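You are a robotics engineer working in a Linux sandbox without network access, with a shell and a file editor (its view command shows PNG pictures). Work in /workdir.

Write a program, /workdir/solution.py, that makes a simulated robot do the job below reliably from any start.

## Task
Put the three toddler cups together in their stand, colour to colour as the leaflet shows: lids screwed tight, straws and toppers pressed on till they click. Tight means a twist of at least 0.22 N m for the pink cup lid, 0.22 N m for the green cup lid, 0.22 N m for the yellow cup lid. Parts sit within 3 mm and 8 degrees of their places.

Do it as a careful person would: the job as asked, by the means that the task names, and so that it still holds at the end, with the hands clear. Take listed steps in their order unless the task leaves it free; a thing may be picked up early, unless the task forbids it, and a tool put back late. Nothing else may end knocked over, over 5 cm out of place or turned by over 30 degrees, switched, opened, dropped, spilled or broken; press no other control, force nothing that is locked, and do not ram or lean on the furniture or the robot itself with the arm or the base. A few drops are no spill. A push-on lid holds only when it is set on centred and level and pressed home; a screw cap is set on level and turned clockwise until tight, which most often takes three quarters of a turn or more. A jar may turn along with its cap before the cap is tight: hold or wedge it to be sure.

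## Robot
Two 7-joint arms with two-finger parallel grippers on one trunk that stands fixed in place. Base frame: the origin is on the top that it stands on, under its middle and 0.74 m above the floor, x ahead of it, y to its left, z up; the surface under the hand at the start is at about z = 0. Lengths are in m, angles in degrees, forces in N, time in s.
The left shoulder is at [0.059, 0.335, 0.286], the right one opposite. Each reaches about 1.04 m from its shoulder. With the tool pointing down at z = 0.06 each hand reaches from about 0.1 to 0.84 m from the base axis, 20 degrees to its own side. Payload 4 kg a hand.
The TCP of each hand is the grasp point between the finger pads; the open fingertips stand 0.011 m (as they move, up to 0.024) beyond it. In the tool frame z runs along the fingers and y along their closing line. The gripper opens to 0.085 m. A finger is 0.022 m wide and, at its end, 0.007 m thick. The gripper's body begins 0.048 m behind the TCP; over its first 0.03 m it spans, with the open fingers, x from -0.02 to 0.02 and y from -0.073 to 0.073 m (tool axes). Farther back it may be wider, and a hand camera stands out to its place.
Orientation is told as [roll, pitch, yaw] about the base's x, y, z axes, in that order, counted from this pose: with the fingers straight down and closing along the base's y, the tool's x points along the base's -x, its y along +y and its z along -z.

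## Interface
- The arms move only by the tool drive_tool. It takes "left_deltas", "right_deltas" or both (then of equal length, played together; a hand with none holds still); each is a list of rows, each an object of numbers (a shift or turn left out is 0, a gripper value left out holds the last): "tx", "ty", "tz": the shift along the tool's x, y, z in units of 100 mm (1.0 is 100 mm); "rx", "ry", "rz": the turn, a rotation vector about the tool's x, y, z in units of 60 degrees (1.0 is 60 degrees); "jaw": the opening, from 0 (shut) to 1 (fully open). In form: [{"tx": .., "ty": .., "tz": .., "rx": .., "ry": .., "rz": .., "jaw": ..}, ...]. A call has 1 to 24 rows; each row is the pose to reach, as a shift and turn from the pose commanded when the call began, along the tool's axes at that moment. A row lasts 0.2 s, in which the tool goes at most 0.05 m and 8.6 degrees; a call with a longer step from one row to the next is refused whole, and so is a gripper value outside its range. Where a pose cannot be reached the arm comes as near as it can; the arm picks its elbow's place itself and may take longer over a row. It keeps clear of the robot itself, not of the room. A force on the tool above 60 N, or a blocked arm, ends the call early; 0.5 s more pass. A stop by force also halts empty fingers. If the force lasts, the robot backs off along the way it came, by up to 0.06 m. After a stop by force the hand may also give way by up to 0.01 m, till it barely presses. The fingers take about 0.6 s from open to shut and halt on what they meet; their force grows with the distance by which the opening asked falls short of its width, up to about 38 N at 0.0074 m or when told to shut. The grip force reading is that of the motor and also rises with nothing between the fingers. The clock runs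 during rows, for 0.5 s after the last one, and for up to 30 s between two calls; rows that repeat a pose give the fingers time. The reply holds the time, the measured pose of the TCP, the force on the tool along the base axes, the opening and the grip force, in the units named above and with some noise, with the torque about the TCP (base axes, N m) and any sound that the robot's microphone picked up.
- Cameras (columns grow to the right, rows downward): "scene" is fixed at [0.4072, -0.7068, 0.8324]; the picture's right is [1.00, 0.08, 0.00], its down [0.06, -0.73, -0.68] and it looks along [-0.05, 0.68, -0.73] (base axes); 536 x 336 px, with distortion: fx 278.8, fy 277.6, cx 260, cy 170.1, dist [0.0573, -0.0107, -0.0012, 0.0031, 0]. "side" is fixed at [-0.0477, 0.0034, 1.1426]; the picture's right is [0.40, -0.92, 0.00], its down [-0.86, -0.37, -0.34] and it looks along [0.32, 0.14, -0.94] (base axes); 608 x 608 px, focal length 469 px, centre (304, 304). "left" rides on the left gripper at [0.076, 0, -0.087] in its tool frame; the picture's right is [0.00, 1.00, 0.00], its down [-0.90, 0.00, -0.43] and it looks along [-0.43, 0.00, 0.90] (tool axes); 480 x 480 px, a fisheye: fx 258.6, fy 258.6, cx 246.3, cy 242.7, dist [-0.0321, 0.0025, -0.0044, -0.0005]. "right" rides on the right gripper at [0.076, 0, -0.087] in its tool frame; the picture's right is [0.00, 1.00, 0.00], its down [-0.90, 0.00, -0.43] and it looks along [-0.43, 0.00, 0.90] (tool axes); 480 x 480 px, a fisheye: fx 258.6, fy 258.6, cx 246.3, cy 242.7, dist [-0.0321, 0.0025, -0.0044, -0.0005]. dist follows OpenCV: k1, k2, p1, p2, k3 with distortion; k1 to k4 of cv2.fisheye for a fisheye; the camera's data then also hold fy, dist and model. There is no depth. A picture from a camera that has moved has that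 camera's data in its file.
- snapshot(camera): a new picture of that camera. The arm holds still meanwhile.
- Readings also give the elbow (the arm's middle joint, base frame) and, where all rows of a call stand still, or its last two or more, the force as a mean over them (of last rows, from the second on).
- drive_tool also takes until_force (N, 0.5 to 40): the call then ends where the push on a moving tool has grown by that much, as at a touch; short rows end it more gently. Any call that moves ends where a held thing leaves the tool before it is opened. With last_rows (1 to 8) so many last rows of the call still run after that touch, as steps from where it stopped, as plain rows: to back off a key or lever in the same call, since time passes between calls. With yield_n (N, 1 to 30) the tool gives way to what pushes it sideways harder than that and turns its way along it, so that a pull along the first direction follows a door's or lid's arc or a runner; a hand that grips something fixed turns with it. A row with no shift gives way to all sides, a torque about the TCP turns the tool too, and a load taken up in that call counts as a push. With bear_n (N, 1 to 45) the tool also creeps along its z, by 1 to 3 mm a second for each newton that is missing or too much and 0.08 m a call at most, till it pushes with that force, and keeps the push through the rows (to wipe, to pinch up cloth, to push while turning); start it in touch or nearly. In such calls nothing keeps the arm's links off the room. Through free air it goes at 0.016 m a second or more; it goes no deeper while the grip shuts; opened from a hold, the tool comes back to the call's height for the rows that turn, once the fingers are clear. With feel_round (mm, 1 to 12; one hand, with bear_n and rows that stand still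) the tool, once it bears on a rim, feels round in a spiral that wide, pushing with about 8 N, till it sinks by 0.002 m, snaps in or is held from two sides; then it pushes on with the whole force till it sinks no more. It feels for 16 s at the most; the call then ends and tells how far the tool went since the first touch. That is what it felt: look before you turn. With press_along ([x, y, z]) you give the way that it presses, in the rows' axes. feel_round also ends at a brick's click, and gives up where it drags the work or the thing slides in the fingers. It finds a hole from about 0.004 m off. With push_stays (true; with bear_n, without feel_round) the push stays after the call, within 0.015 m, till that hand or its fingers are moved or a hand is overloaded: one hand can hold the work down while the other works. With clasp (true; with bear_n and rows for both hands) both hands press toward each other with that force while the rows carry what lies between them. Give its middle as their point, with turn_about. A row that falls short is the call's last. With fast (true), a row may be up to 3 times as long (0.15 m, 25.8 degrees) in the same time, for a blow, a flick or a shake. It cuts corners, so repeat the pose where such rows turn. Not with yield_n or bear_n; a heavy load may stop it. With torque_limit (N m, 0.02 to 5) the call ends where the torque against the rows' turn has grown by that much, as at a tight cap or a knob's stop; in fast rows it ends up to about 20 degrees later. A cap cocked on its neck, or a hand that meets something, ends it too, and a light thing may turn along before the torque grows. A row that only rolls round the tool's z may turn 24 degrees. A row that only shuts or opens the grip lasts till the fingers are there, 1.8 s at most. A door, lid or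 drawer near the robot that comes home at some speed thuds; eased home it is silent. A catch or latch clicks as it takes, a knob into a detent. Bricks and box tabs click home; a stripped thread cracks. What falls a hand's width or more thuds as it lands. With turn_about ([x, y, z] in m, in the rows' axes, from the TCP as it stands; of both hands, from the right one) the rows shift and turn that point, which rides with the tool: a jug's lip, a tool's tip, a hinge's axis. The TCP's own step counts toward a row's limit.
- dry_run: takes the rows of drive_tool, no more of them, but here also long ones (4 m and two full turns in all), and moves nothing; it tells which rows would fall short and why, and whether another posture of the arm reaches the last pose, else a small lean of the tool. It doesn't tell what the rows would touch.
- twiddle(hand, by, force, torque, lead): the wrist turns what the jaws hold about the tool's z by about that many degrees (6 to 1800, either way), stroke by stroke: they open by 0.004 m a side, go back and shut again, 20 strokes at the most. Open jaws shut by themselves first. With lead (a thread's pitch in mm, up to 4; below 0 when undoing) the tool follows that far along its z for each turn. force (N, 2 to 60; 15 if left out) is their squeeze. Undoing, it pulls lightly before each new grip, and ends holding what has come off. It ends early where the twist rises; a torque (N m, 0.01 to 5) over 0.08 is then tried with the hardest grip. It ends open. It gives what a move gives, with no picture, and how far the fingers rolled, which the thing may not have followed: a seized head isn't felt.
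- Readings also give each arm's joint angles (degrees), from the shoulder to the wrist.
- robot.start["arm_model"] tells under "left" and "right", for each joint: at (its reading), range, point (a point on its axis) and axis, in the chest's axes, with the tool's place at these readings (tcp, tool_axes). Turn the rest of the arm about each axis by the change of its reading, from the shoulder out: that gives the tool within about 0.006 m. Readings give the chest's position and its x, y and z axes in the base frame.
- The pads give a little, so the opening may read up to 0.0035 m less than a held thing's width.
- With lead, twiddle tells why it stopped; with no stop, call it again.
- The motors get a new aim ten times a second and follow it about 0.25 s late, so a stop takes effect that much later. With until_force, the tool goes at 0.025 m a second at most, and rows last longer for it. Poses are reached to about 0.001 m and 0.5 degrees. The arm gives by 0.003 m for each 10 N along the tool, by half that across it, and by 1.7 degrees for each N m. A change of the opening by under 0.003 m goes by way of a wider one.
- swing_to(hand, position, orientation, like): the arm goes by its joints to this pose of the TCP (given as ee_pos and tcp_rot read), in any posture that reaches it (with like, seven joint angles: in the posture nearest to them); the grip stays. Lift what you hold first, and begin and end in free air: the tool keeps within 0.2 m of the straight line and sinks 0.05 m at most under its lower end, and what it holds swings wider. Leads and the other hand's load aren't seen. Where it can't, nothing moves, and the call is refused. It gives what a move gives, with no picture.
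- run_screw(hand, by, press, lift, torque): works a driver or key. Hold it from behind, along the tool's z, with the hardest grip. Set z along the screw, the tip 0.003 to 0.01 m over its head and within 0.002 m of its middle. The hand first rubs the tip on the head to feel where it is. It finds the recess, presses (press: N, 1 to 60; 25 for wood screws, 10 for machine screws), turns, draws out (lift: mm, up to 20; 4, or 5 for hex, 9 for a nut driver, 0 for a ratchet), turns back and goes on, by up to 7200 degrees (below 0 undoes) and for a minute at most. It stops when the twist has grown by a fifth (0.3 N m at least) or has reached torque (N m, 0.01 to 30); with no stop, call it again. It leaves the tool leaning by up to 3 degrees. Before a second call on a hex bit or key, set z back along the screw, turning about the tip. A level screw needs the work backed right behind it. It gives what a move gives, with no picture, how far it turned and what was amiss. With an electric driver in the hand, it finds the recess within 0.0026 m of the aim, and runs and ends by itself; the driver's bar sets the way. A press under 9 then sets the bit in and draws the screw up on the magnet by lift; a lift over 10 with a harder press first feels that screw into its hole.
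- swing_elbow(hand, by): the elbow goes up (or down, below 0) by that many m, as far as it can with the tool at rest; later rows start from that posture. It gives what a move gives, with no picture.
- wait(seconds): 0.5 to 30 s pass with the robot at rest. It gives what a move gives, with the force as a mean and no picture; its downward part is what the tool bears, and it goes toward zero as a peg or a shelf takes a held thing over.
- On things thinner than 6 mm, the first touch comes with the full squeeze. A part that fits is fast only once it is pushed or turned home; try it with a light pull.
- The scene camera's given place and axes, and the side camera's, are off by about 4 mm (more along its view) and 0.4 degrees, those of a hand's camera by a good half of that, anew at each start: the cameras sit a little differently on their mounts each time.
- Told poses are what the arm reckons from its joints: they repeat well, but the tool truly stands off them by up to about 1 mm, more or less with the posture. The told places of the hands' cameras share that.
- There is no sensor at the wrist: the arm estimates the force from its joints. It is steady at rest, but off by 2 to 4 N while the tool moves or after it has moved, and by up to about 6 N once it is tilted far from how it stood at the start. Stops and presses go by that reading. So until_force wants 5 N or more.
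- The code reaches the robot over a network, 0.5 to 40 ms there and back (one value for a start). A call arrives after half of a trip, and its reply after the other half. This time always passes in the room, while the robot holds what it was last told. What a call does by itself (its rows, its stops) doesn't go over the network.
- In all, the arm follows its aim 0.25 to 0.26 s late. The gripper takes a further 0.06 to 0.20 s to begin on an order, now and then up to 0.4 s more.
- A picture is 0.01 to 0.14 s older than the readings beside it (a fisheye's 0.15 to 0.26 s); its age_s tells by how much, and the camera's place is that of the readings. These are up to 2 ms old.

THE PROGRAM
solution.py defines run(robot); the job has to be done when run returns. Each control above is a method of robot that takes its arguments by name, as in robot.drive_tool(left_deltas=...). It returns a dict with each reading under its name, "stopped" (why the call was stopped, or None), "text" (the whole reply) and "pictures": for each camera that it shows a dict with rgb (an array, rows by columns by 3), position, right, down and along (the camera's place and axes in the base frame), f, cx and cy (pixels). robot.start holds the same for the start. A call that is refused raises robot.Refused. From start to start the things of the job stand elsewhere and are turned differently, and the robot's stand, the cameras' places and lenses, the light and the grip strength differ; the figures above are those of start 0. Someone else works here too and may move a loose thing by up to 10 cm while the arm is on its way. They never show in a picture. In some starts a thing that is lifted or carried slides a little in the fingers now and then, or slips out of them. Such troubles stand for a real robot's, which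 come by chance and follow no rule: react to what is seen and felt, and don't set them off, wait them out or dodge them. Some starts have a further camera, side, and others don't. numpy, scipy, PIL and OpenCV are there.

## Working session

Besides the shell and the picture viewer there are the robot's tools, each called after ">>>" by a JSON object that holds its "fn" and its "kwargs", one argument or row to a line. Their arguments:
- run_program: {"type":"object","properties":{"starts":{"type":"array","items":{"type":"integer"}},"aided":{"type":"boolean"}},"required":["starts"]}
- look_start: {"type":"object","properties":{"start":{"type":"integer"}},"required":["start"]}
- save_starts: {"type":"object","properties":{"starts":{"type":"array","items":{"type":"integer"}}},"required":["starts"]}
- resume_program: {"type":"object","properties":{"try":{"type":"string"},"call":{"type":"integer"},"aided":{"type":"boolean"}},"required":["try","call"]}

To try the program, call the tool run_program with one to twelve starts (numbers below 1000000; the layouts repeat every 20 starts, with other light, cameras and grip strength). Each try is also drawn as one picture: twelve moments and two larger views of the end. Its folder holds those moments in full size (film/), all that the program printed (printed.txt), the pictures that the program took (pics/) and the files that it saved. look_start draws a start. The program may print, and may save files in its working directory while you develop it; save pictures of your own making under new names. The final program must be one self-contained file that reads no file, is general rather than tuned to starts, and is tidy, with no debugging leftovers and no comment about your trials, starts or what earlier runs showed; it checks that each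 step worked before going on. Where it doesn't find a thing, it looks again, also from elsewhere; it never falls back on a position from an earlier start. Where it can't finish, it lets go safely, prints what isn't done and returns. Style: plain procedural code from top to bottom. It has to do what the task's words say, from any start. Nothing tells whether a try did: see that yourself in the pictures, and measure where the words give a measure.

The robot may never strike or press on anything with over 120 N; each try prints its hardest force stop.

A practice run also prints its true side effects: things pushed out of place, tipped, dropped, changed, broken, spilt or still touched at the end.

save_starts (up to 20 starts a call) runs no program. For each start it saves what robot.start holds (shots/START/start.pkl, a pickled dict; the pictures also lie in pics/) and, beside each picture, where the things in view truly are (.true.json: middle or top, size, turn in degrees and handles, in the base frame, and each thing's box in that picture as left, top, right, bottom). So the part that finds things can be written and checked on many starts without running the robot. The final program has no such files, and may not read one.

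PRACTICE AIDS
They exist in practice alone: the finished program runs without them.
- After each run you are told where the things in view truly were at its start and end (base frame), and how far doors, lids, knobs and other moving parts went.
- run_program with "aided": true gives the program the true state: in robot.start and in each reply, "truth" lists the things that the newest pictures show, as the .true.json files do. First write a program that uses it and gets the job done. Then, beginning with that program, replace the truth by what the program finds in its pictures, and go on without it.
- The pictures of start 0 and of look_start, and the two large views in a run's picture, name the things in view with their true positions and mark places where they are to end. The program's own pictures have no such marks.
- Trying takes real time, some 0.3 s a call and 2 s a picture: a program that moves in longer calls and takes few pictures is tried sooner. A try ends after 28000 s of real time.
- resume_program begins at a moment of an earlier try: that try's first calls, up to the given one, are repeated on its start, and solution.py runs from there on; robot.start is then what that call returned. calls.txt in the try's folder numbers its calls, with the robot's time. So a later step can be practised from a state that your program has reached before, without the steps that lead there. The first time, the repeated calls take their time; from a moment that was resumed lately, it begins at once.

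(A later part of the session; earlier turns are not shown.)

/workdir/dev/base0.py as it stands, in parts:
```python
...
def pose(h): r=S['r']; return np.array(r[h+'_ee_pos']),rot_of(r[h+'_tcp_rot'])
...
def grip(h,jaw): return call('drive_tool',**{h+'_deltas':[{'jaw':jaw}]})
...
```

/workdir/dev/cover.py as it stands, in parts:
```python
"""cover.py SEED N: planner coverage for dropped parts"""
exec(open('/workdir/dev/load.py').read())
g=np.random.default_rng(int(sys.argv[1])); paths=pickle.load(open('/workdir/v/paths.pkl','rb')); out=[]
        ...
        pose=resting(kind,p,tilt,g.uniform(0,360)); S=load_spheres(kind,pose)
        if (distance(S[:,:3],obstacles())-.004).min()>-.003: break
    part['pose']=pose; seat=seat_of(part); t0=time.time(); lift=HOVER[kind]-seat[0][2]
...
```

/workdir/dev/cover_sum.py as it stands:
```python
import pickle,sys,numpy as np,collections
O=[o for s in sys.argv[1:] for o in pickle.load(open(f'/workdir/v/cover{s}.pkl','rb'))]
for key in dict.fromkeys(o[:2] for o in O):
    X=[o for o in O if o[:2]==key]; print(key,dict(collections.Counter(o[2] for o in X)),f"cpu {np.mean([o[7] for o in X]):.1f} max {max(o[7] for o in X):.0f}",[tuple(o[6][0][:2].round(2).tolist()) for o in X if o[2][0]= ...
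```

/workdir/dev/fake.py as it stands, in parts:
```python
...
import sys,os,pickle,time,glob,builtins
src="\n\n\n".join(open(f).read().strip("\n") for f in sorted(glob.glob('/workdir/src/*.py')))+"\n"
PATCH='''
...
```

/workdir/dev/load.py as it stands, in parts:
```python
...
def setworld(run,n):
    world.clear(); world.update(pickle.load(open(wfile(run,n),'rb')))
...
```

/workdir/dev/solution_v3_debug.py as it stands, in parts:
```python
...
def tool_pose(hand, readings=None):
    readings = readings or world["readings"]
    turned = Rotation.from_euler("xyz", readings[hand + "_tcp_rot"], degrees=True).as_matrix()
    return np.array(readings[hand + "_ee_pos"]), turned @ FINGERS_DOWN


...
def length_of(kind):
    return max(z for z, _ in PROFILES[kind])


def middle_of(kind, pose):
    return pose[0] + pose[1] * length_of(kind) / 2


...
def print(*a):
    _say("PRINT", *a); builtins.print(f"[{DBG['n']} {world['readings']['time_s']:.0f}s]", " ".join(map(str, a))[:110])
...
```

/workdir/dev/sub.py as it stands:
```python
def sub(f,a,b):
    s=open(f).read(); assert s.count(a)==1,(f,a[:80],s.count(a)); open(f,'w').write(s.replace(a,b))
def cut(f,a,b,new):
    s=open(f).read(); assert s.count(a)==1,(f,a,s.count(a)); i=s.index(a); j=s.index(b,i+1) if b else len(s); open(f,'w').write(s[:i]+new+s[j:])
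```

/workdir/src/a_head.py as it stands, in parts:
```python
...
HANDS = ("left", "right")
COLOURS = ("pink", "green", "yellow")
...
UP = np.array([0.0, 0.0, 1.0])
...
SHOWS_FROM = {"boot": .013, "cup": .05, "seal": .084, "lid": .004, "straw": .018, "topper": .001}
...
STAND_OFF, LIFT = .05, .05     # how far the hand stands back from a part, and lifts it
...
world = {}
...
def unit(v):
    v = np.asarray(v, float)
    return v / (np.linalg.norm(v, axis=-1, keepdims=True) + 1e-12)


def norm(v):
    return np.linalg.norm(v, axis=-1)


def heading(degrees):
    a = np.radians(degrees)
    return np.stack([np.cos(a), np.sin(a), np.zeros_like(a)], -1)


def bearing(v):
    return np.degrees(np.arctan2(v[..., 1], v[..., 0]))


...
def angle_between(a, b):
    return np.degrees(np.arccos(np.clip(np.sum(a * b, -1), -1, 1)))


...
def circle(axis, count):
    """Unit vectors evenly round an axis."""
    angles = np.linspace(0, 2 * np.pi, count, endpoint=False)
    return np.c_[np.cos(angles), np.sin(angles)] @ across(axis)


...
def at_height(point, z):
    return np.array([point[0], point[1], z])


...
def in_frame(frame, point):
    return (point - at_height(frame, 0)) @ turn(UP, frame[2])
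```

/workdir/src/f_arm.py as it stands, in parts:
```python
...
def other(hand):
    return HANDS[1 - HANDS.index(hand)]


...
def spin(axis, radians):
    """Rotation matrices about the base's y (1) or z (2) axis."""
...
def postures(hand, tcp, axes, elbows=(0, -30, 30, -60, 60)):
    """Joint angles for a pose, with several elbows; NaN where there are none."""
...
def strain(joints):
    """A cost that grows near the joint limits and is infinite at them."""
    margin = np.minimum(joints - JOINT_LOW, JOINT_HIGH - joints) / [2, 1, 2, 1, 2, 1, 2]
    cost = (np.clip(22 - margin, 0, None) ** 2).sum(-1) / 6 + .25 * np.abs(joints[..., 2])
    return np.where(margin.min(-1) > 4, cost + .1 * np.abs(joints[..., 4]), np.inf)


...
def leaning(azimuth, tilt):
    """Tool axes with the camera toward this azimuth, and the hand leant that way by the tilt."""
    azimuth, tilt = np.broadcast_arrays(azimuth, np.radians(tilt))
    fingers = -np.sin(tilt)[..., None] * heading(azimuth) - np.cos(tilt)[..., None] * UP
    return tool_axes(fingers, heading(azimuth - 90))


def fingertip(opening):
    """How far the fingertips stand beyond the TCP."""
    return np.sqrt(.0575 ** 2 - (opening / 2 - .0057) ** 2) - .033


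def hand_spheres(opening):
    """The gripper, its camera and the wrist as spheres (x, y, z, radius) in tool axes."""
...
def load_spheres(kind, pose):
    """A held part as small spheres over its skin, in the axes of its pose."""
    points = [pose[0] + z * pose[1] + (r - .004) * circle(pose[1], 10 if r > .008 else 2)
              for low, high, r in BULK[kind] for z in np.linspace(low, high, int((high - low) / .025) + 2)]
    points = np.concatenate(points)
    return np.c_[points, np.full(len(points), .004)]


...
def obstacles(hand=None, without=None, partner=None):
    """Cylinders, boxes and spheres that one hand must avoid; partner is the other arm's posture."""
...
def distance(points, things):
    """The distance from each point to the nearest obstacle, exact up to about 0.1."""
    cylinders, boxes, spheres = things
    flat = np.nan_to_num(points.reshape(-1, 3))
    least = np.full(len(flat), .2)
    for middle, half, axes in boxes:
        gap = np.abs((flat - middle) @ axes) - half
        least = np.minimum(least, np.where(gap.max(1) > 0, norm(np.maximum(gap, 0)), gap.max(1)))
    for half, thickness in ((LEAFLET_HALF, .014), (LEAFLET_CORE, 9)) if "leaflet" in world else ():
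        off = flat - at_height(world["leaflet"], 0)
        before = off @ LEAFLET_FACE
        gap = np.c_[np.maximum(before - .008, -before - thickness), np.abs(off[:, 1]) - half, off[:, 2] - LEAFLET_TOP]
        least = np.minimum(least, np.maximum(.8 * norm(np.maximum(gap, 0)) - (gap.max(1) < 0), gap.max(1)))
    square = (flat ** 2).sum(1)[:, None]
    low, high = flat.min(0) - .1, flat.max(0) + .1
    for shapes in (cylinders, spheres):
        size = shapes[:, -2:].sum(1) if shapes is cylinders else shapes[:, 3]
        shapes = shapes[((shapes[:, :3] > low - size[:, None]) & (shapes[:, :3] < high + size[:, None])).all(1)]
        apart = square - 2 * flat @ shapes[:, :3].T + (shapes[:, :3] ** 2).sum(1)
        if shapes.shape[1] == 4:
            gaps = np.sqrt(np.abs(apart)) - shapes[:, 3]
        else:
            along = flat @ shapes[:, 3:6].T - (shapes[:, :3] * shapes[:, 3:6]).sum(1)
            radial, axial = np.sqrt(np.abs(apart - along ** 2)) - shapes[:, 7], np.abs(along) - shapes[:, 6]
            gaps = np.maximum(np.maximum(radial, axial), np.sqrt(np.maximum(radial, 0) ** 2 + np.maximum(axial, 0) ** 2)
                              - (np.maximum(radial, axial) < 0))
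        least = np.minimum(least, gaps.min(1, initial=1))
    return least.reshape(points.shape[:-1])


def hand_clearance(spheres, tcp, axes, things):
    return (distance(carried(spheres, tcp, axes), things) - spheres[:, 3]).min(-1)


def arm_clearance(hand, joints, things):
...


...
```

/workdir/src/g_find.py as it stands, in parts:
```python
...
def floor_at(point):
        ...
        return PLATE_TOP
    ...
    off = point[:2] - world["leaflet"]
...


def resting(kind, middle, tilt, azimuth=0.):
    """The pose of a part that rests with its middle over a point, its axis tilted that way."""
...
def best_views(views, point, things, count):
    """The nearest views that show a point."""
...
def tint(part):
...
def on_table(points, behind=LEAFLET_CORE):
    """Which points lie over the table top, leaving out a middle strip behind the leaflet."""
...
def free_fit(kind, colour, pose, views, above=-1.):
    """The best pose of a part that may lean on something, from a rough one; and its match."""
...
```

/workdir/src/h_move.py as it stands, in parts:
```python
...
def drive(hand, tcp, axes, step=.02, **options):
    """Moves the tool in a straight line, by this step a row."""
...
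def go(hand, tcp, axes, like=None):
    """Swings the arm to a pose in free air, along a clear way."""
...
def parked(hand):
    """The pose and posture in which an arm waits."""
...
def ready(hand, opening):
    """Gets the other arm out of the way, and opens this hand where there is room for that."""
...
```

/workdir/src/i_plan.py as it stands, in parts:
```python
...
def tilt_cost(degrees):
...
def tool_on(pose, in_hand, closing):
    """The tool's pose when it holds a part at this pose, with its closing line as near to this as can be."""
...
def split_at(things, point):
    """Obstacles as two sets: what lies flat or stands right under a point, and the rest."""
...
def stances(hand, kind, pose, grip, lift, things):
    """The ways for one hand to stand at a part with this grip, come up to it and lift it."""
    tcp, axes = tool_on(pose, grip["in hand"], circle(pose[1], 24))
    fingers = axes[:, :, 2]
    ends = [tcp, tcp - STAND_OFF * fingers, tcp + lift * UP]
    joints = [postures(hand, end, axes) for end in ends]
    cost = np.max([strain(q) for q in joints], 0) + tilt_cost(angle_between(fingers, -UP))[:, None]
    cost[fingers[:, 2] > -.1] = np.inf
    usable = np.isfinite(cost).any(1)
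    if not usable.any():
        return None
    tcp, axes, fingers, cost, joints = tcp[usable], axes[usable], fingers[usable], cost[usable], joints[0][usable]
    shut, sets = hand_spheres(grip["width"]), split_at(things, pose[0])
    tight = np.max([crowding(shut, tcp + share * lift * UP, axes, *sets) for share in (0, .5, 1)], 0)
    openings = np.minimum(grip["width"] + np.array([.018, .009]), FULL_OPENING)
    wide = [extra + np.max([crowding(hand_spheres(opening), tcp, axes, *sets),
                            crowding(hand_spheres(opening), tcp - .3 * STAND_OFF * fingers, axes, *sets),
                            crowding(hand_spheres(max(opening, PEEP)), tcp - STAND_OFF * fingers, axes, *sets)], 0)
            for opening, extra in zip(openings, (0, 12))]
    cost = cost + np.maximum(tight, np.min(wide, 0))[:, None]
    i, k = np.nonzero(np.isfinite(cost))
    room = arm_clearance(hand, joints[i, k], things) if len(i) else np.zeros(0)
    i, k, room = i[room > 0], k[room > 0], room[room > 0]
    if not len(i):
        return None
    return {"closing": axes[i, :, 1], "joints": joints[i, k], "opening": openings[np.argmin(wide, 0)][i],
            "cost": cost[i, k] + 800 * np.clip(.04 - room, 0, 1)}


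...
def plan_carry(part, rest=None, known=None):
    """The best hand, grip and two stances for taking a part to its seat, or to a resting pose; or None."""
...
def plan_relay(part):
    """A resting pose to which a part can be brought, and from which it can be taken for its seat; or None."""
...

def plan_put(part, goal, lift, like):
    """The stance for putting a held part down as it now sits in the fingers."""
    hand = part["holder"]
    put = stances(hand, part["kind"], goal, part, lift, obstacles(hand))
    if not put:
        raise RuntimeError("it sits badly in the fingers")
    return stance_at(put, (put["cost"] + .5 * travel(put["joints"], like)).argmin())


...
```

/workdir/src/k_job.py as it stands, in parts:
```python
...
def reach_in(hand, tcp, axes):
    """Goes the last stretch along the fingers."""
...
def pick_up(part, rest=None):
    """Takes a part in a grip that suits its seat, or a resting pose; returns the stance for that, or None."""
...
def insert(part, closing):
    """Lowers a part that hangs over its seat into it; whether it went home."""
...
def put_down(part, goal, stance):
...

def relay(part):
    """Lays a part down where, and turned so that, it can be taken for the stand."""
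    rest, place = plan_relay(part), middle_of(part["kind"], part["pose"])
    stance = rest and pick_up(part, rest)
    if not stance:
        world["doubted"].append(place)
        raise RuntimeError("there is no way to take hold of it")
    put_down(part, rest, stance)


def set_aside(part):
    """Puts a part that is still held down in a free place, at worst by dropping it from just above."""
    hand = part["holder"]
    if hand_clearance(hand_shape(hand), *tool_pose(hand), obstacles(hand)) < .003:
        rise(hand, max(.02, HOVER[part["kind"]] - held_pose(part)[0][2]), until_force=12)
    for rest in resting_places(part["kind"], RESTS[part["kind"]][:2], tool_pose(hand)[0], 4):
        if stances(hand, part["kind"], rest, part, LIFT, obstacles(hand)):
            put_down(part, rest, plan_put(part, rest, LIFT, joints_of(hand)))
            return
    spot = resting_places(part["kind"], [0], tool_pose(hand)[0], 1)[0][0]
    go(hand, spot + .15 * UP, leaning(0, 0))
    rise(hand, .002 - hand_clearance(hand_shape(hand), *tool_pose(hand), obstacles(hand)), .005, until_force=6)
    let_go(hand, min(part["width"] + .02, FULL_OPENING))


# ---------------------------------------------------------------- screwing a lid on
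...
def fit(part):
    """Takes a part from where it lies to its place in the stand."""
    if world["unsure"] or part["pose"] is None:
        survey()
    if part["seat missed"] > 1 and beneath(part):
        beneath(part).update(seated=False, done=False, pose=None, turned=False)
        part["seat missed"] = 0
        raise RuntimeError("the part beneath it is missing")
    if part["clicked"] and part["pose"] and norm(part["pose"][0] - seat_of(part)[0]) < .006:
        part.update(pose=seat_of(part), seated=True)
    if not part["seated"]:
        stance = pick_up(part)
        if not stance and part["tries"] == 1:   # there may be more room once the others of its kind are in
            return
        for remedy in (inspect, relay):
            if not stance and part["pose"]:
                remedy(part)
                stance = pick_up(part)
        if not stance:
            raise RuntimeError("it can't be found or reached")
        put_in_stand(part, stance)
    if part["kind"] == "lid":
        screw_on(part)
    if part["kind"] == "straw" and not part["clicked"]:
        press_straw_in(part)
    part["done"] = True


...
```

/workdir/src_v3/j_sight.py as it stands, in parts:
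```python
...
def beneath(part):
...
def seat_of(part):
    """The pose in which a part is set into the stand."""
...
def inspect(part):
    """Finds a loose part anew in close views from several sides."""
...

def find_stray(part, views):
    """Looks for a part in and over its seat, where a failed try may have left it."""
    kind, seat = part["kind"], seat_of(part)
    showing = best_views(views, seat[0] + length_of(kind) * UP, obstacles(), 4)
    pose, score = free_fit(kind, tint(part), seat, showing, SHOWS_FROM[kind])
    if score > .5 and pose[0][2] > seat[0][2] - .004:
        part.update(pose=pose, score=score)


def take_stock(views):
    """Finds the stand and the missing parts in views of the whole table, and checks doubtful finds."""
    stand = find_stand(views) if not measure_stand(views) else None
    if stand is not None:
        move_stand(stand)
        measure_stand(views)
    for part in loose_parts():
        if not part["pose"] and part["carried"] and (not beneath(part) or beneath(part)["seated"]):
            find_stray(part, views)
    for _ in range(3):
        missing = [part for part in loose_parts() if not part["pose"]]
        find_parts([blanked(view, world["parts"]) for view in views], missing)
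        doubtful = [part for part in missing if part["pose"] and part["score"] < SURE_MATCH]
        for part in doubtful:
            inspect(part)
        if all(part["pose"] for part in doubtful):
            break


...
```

```bash
cd /workdir && pkill -f dev/cover.py; sed -i 's/-.004).min()>-.003: break/-.004).min()>(-.0045 if tilt%180==0 else -.0035): break/' dev/cover.py; cat > /tmp/ed5.py <<'E'
import sys; sys.path.insert(0,'/workdir/dev')
from sub import *
S='/workdir/src/'; A,F,G,H,I,K=(S+x for x in('a_head.py','f_arm.py','g_find.py','h_move.py','i_plan.py','k_job.py'))
sub(F,'''    for middle, half, axes in boxes:
        gap = np.abs((flat - middle) @ axes) - half
        least = np.minimum(least, np.where(gap.max(1) > 0, norm(np.maximum(gap, 0)), gap.max(1)))
''','''    low, high = flat.min(0) - .1, flat.max(0) + .1
    for middle, half, axes in boxes:
        if (np.abs(middle - (low + high) / 2) < np.abs(axes) @ half + (high - low) / 2).all():
            gap = np.abs(axes.T @ (flat - middle).T) - half[:, None]
            least = np.minimum(least, np.sqrt((np.maximum(gap, 0) ** 2).sum(0)) + np.minimum(gap.max(0), 0))
''')
sub(F,'''    square = (flat ** 2).sum(1)[:, None]
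    low, high = flat.min(0) - .1, flat.max(0) + .1
''','''    square = (flat ** 2).sum(1)[:, None]
''')
cut(I,'''    tcp, axes = tool_on(pose, grip["in hand"], circle(pose[1], 24))''','''    tight = np.max''','''    tcp, axes = tool_on(pose, grip["in hand"], circle(pose[1], 24))
    shut, sets = hand_spheres(grip["width"]), split_at(things, pose[0])
    usable = (axes[:, 2, 2] < -.1) & (hand_clearance(shut, tcp, axes, things) > 0)
    if not usable.any():
        return None
    tcp, axes, fingers = tcp[usable], axes[usable], axes[usable, :, 2]
    joints = postures(hand, np.array([tcp, tcp - STAND_OFF * fingers, tcp + lift * UP]), axes)
    cost = strain(joints).max(0) + tilt_cost(angle_between(fingers, -UP))[:, None]
    usable = np.isfinite(cost).any(1)
    if not usable.any():
        return None
    tcp, axes, fingers, cost, joints = tcp[usable], axes[usable], fingers[usable], cost[usable], joints[0, usable]
''')
E
python3 /tmp/ed5.py; export OMP_NUM_THREADS=1 OPENBLAS_NUM_THREADS=1; for s in 1 2; do (nohup python3 dev/cover.py $s 12 >v/c$s.txt 2>&1 &); done; sleep 120; python3 dev/cover_sum.py 1 2; cat v/c1.txt
```

```text
('boot', 90) {'direct': 2} cpu 2.3 max 3 []
('boot', 180) {'NOGRIP': 1, 'relay': 1} cpu 6.2 max 7 [(0.55, 0.13)]
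('cup', 90) {'relay': 1, 'direct': 1} cpu 7.1 max 12 []
```

```bash
cd /workdir && pkill -f dev/cover.py; export OMP_NUM_THREADS=1 OPENBLAS_NUM_THREADS=1; cat > /tmp/p.py <<'E'
import faulthandler,sys; faulthandler.dump_traceback_later(25,exit=True); sys.argv=['x','3','1','cup']; exec(open('/workdir/dev/cover.py').read())
E
python3 /tmp/p.py; python3 dev/cover_sum.py 3
```

```text
('cup', 90) {'direct': 1} cpu 0.5 max 0 []Timeout (0:00:25)!
Thread 0x00007fbc22ebd780 (most recent call first):
  File "<string>", line 70 in wfile
  File "<string>", line 73 in setworld
  File "<string>", line 8 in fitworld
  File "<string>", line 14 in <module>
  File "/tmp/p.py", line 1 in <module>
```

```bash
cd /workdir && python3 - <<'E'
import re
s=open('dev/cover.py').read()
s=re.sub(r"if \(distance\(S.*break","S[:,2]=np.maximum(S[:,2],floor_at(p)+.0045)\n        if (distance(S[:,:3],obstacles())-.004).min()>-.002: break",s)
open('dev/cover.py','w').write(s)
E
export OMP_NUM_THREADS=1 OPENBLAS_NUM_THREADS=1; for s in 1 2; do (nohup python3 dev/cover.py $s 14 >v/c$s.txt 2>&1 &); done; sleep 200; python3 dev/cover_sum.py 1 2; cat v/c1.txt
```

```text
('boot', 90) {'NOGRIP': 2, 'direct': 6, 'relay': 2} cpu 4.1 max 10 [(0.56, 0.13), (0.46, 0.1)]
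('boot', 180) {'relay': 8, 'NOGRIP': 1} cpu 8.0 max 13 [(0.54, 0.14)]
('cup', 90) {'relay': 1, 'direct': 8} cpu 2.2 max 8 []
('cup', 180) {'relay': 8} cpu 9.7 max 13 []
('seal', 76) {'direct': 8} cpu 0.7 max 1 []
('lid', 90) {'direct': 8} cpu 1.0 max 1 []
('lid', 148) {'relay': 8} cpu 8.9 max 12 []
('lid', 180) {'relay': 8} cpu 8.1 max 9 []
('straw', 0) {'direct': 8} cpu 0.5 max 1 []
('straw', 102) {'direct': 7, 'relay': 1} cpu 1.8 max 8 []
('topper', 0) {'direct': 8} cpu 0.3 max 1 []
('topper', 88) {'relay': 2, 'direct': 5, 'NOGRIP': 1} cpu 1.2 max 3 [(0.02, 0.4)]
```

```bash
cd /workdir && sleep 330; python3 dev/cover_sum.py 1 2
```

```text
('boot', 90) {'NOGRIP': 2, 'direct': 22, 'relay': 3} cpu 2.4 max 10 [(0.56, 0.13), (0.46, 0.1)]
('boot', 180) {'relay': 24, 'NOGRIP': 2, 'NONE': 1} cpu 7.4 max 13 [(0.53, 0.23), (0.38, 0.5), (0.54, 0.14)]
('cup', 90) {'relay': 5, 'direct': 22} cpu 2.2 max 8 []
('cup', 180) {'relay': 26} cpu 9.3 max 13 []
('seal', 76) {'direct': 25, 'relay': 1} cpu 0.7 max 3 []
('lid', 90) {'direct': 26} cpu 1.1 max 2 []
('lid', 148) {'relay': 20, 'direct': 5, 'NOGRIP': 1} cpu 7.5 max 12 [(0.49, 0.34)]
('lid', 180) {'relay': 26} cpu 7.5 max 9 []
('straw', 0) {'direct': 25, 'NOGRIP': 1} cpu 0.6 max 7 [(0.53, 0.02)]
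('straw', 102) {'direct': 19, 'relay': 5, 'NOGRIP': 2} cpu 2.3 max 8 [(0.33, 0.05), (0.38, 0.09)]
('topper', 0) {'direct': 24, 'NOGRIP': 2} cpu 0.4 max 3 [(0.29, 0.09), (0.29, 0.17)]
('topper', 88) {'relay': 3, 'direct': 21, 'NOGRIP': 2} cpu 0.7 max 3 [(0.23, 0.32), (0.02, 0.4)]
```

```bash
cd /workdir && pkill -f dev/cover.py; cat > /tmp/ed6.py <<'E'
import sys; sys.path.insert(0,'/workdir/dev')
from sub import *
S='/workdir/src/'; A,F,G,H,I,J,K=(S+x for x in('a_head.py','f_arm.py','g_find.py','h_move.py','i_plan.py','j_sight.py','k_job.py'))
sub(I,'''def plan_put(part''','''def pushes_for(part):
    """The free ways to push a part along: where the fingertips start, their stroke, and the room gained."""
    middle, skin = middle_of(part["kind"], part["pose"]), load_spheres(part["kind"], part["pose"])[:, :3]
    floor, around = floor_at(middle), obstacles(without=part)
    skin[:, 2] = np.maximum(skin[:, 2], floor + .007)
    tall, pushes = split_at(around, middle)[1], []
    for way in heading(np.arange(0, 360, 15)):
        room = distance(skin + np.arange(0, .065, .01)[:, None, None] * way, around).min(1)
        far = .01 * np.cumprod(room[1:] > min(room[0], .002)).sum()
        gain = min(distance(middle + far * way, tall), .08) - distance(middle, tall)
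        if far > .015 and gain > 0 and on_table(middle + (far + .05) * way):
            aside = np.abs((skin - middle) @ np.cross(way, UP))
            back = ((middle - skin[aside < aside.min() + .014]) @ way).max() + .018
            pushes += [(at_height(middle - back * way, floor + up), (far + .008) * way, gain) for up in (.009, .016)]
    return pushes


def plan_nudge(part):
    """A push with the shut fingertips that brings a hemmed-in part into more room; or None."""
    azimuth, tilt, spun = np.mgrid[0:360:20, 5:70:15, 0:360:45].reshape(3, -1)
    turns, shut, best = leaning(azimuth, tilt) @ spin(2, np.radians(spun)), hand_spheres(0), None
    for hand in HANDS:
        before, after = (obstacles(hand, without, parked(other(hand))[2]) for without in (None, part))
        for tip, stroke, gain in pushes_for(part):
            axes, cost = turns, tilt_cost(tilt) / 2 - 3000 * gain + 50 * part["failed with"].count(hand)
            for share, back in ((0, 0), (1, 0), (.33, 0), (.66, 0), (0, .3), (0, 1), (1, .5), (1, 1)):
                tcp = tip + share * stroke - (fingertip(0) + back * STAND_OFF) * axes[:, :, 2]
                if len(axes):
                    room = hand_clearance(shut, tcp, axes, after if share else before)
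                    axes, cost = axes[room > .0005], (cost + 2000 * np.clip(.006 - room, 0, 1))[room > .0005]
            tcp = tip - fingertip(0) * axes[:, :, 2]
            joints = postures(hand, np.array([tcp, tcp - STAND_OFF * axes[:, :, 2], tcp + stroke]), axes)
            cost = cost[:, None] + strain(joints).max(0)
            for i, k in zip(*np.unravel_index(np.argsort(cost, None)[:20], cost.shape)):
                if cost[i, k] < (best["cost"] if best else np.inf):
                    if arm_clearance(hand, joints[:, i, k], after).min() > .005:
                        best = {"hand": hand, "cost": cost[i, k], "tcp": tcp[i], "axes": axes[i], "stroke": stroke,
                                "joints": joints[0, i, k]}
    return best


def plan_put(part''')
cut(K,'def relay(part):','def set_aside','''def relay(part):
    """Lays a part down where, and turned so that, it can be taken for its seat."""
    rest = plan_relay(part)
    stance = rest and pick_up(part, rest)
    if stance:
        put_down(part, rest, stance)


def nudge(part):
    """Pushes a part out of a place where the fingers can't get round it, and finds it again."""
    plan = plan_nudge(part)
    if plan:
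        hand, tcp, axes, stroke = (plan[key] for key in ("hand", "tcp", "axes", "stroke"))
        part["hand"] = hand
        ready(hand, 0)
        go(hand, tcp - STAND_OFF * axes[:, 2], axes, plan["joints"])
        reach_in(hand, tcp, axes)
        drive(hand, tcp + stroke, axes, .003, until_force=7)
        end = tool_pose(hand)[0]
        drive(hand, end - STAND_OFF * axes[:, 2], axes, .012)
        part["pose"] = part["pose"][0] + (end - tcp) * [1, 1, 0], part["pose"][1]
        inspect(part)


''')
sub(K,'for remedy in (inspect, relay):','for remedy in (inspect, relay, nudge, relay):')
sub(K,'''        if not stance:
            raise RuntimeError("it can't be found or reached")
''','''        if not stance:
            world["doubted"] += [middle_of(part["kind"], part["pose"])] if part["pose"] else []
            raise RuntimeError("it can't be found or reached")
''')
cut(J,'def find_stray(part, views):','def take_stock','''def find_stray(part, views):
    """Looks for a part in and over the free seats for its kind, where a failed try may have left it."""
    kind, least = part["kind"], .5
    for twin in (part_of(kind, colour) for colour in COLOURS):
        if not twin["seated"] and (not beneath(twin) or beneath(twin)["seated"]):
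            seat = seat_of(twin)
            showing = best_views(views, seat[0] + length_of(kind) * UP, obstacles(), 4)
            pose, score = free_fit(kind, tint(part), seat, showing, SHOWS_FROM[kind])
            if score > least and pose[0][2] > seat[0][2] - .004:
                part["pose"], part["score"], least = pose, score, score


''')
sub(J,'''if not part["pose"] and part["carried"] and (not beneath(part) or beneath(part)["seated"]):''','''if not part["pose"] and part["carried"]:''')
E
python3 /tmp/ed6.py; cat > dev/z10.py <<'E'
exec(open('/workdir/dev/load.py').read())
O=[o for s in sys.argv[1:] for o in pickle.load(open(f'/workdir/v/cover{s}.pkl','rb')) if o[2][0]=='N']
for kind,tilt,res,run,n,c,pose,*_ in O:
    setworld(run,n); part=part_of(kind,c); part['pose']=pose
    for h in HANDS: world['readings'][h+'_joint angles']=parked(h)[2]; world['readings'][h+'_width']=.085
    s=f"{kind} {tilt} {middle_of(kind,pose).round(3)} stand {in_frame(world['stand'],middle_of(kind,pose))[:2].round(3)} leaf {(middle_of(kind,pose)[:2]-world['leaflet']).round(2)}"
    for k in range(3):
        t0=time.time(); N=len(pushes_for(part)); p=plan_nudge(part); s+=f" | {N} {time.time()-t0:.0f}s "
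        if not p: s+='NO NUDGE'; break
        s+=f"{p['hand']} {p['stroke'][:2].round(3)} tilt {angle_between(p['axes'][:,2],-UP):.0f}"
        a=part['pose'][1]; part['pose']=resting(kind,middle_of(kind,part['pose'])+p['stroke']-.008*unit(p['stroke']),tilt,bearing(a))
        if plan_carry(part): s+=' direct'; break
        if plan_relay(part): s+=' relay'; break
    print(s,flush=True)
E
export OMP_NUM_THREADS=1 OPENBLAS_NUM_THREADS=1; timeout 280 python3 dev/z10.py 1 > v/z1.txt 2>&1 & timeout 280 python3 dev/z10.py 2; wait; cat v/z1.txt
```

```text
topper 88 [0.04  0.398 0.014] stand [-0.336 -0.24 ] leaf [-0.41  0.3 ] | 20 3s left [0.048 0.048] tilt 50 direct
boot 180 [0.536 0.135 0.021] stand [-0.308  0.193] leaf [0.14 0.18] | 2 0s NO NUDGE
lid 148 [0.483 0.339 0.026] stand [-0.195  0.167] leaf [0.09 0.19] | 16 2s NO NUDGE
straw 102 [0.351 0.062 0.023] stand [0.042 0.021] leaf [-0.1  -0.04] | 4 1s NO NUDGE
straw 102 [0.381 0.111 0.009] stand [-0.197  0.067] leaf [-0.02  0.16] | 22 3s right [-0.01  -0.037] tilt 20 relay
straw 0 [0.528 0.023 0.03 ] stand [0.117 0.217] leaf [ 0.13 -0.13] | 14 2s NO NUDGE
boot 90 [0.547 0.126 0.033] stand [-0.203  0.235] leaf [0.15 0.17] | 14 1s NO NUDGE
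boot 90 [0.477 0.095 0.033] stand [-0.249  0.151] leaf [0.08 0.14] | 12 1s NO NUDGE
boot 180 [0.528 0.228 0.021] stand [-0.123  0.189] leaf [0.08 0.13] | 16 2s NO NUDGE
topper 0 [0.292 0.087 0.034] stand [ 0.058 -0.021] leaf [-0.11 -0.06] | 18 3s right [0.024 0.014] tilt 35 | 8 1s NO NUDGE
boot 180 [0.383 0.498 0.021] stand [-0.338  0.089] leaf [-0.02  0.35] | 22 2s left [ 0.066 -0.018] tilt 20 | 6 1s left [ 0.034 -0.059] tilt 5 relay
topper 0 [0.294 0.174 0.034] stand [0.052 0.01 ] leaf [-0.15  0.08] | 18 2s NO NUDGE
topper 88 [0.243 0.299 0.014] stand [-0.204 -0.093] leaf [-0.21  0.2 ] | 18 3s right [-0.048 -0.048] tilt 5 direct
```

```bash
cd /workdir; ls; wc -l src/*.py; ls dev
```

```text
dev
pics
runs
shots
solution.py
src
src_v2
src_v3
start0
truth.py
v
   156 src/a_head.py
   133 src/b_pictures.py
    87 src/c_stand.py
    33 src/d_room.py
   194 src/e_fit.py
   228 src/f_arm.py
   177 src/g_find.py
   231 src/h_move.py
   250 src/i_plan.py
   319 src/j_sight.py
   449 src/k_job.py
  2257 total
all0.py
base0.py
build.py
cam0.py
cover.py
cover_sum.py
data.py
e3.py
exp1.py
exp2.py
exp3.py
exp4.py
exp5.py
exp6.py
exp_pop.py
exp_pop2.py
expc.py
explib.py
fake.py
fakeall.sh
flt.sh
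heights.py
jumps.py
kin0.py
load.py
mkexp.sh
mont.py
moves.py
plot.py
pops.py
slips.py
solution_v3_debug.py
sub.py
t1.py
t10.py
t11.py
t2.py
t3.py
t4.py
t5.py
t6.py
t7.py
t8.py
t9.py
u1.py
u10.py
u11.py
u12.py
u13.py
u14.py
u15.py
u16.py
u17.py
u18.py
u2.py
u3.py
u4.py
u5.py
u6.py
u7.py
u8.py
u9.py
w1.py
w2.py
w3.py
w4.py
wrap.py
x1.py
x10.py
x11.py
x12.py
x2.py
x3.py
x4.py
x5.py
x6.py
x7.py
x8.py
x9.py
y1.py
y2.py
y3.py
z1.py
z10.py
z2.py
z3.py
z4.py
z5.py
z6.py
z7.py
z8.py
z9.py
```

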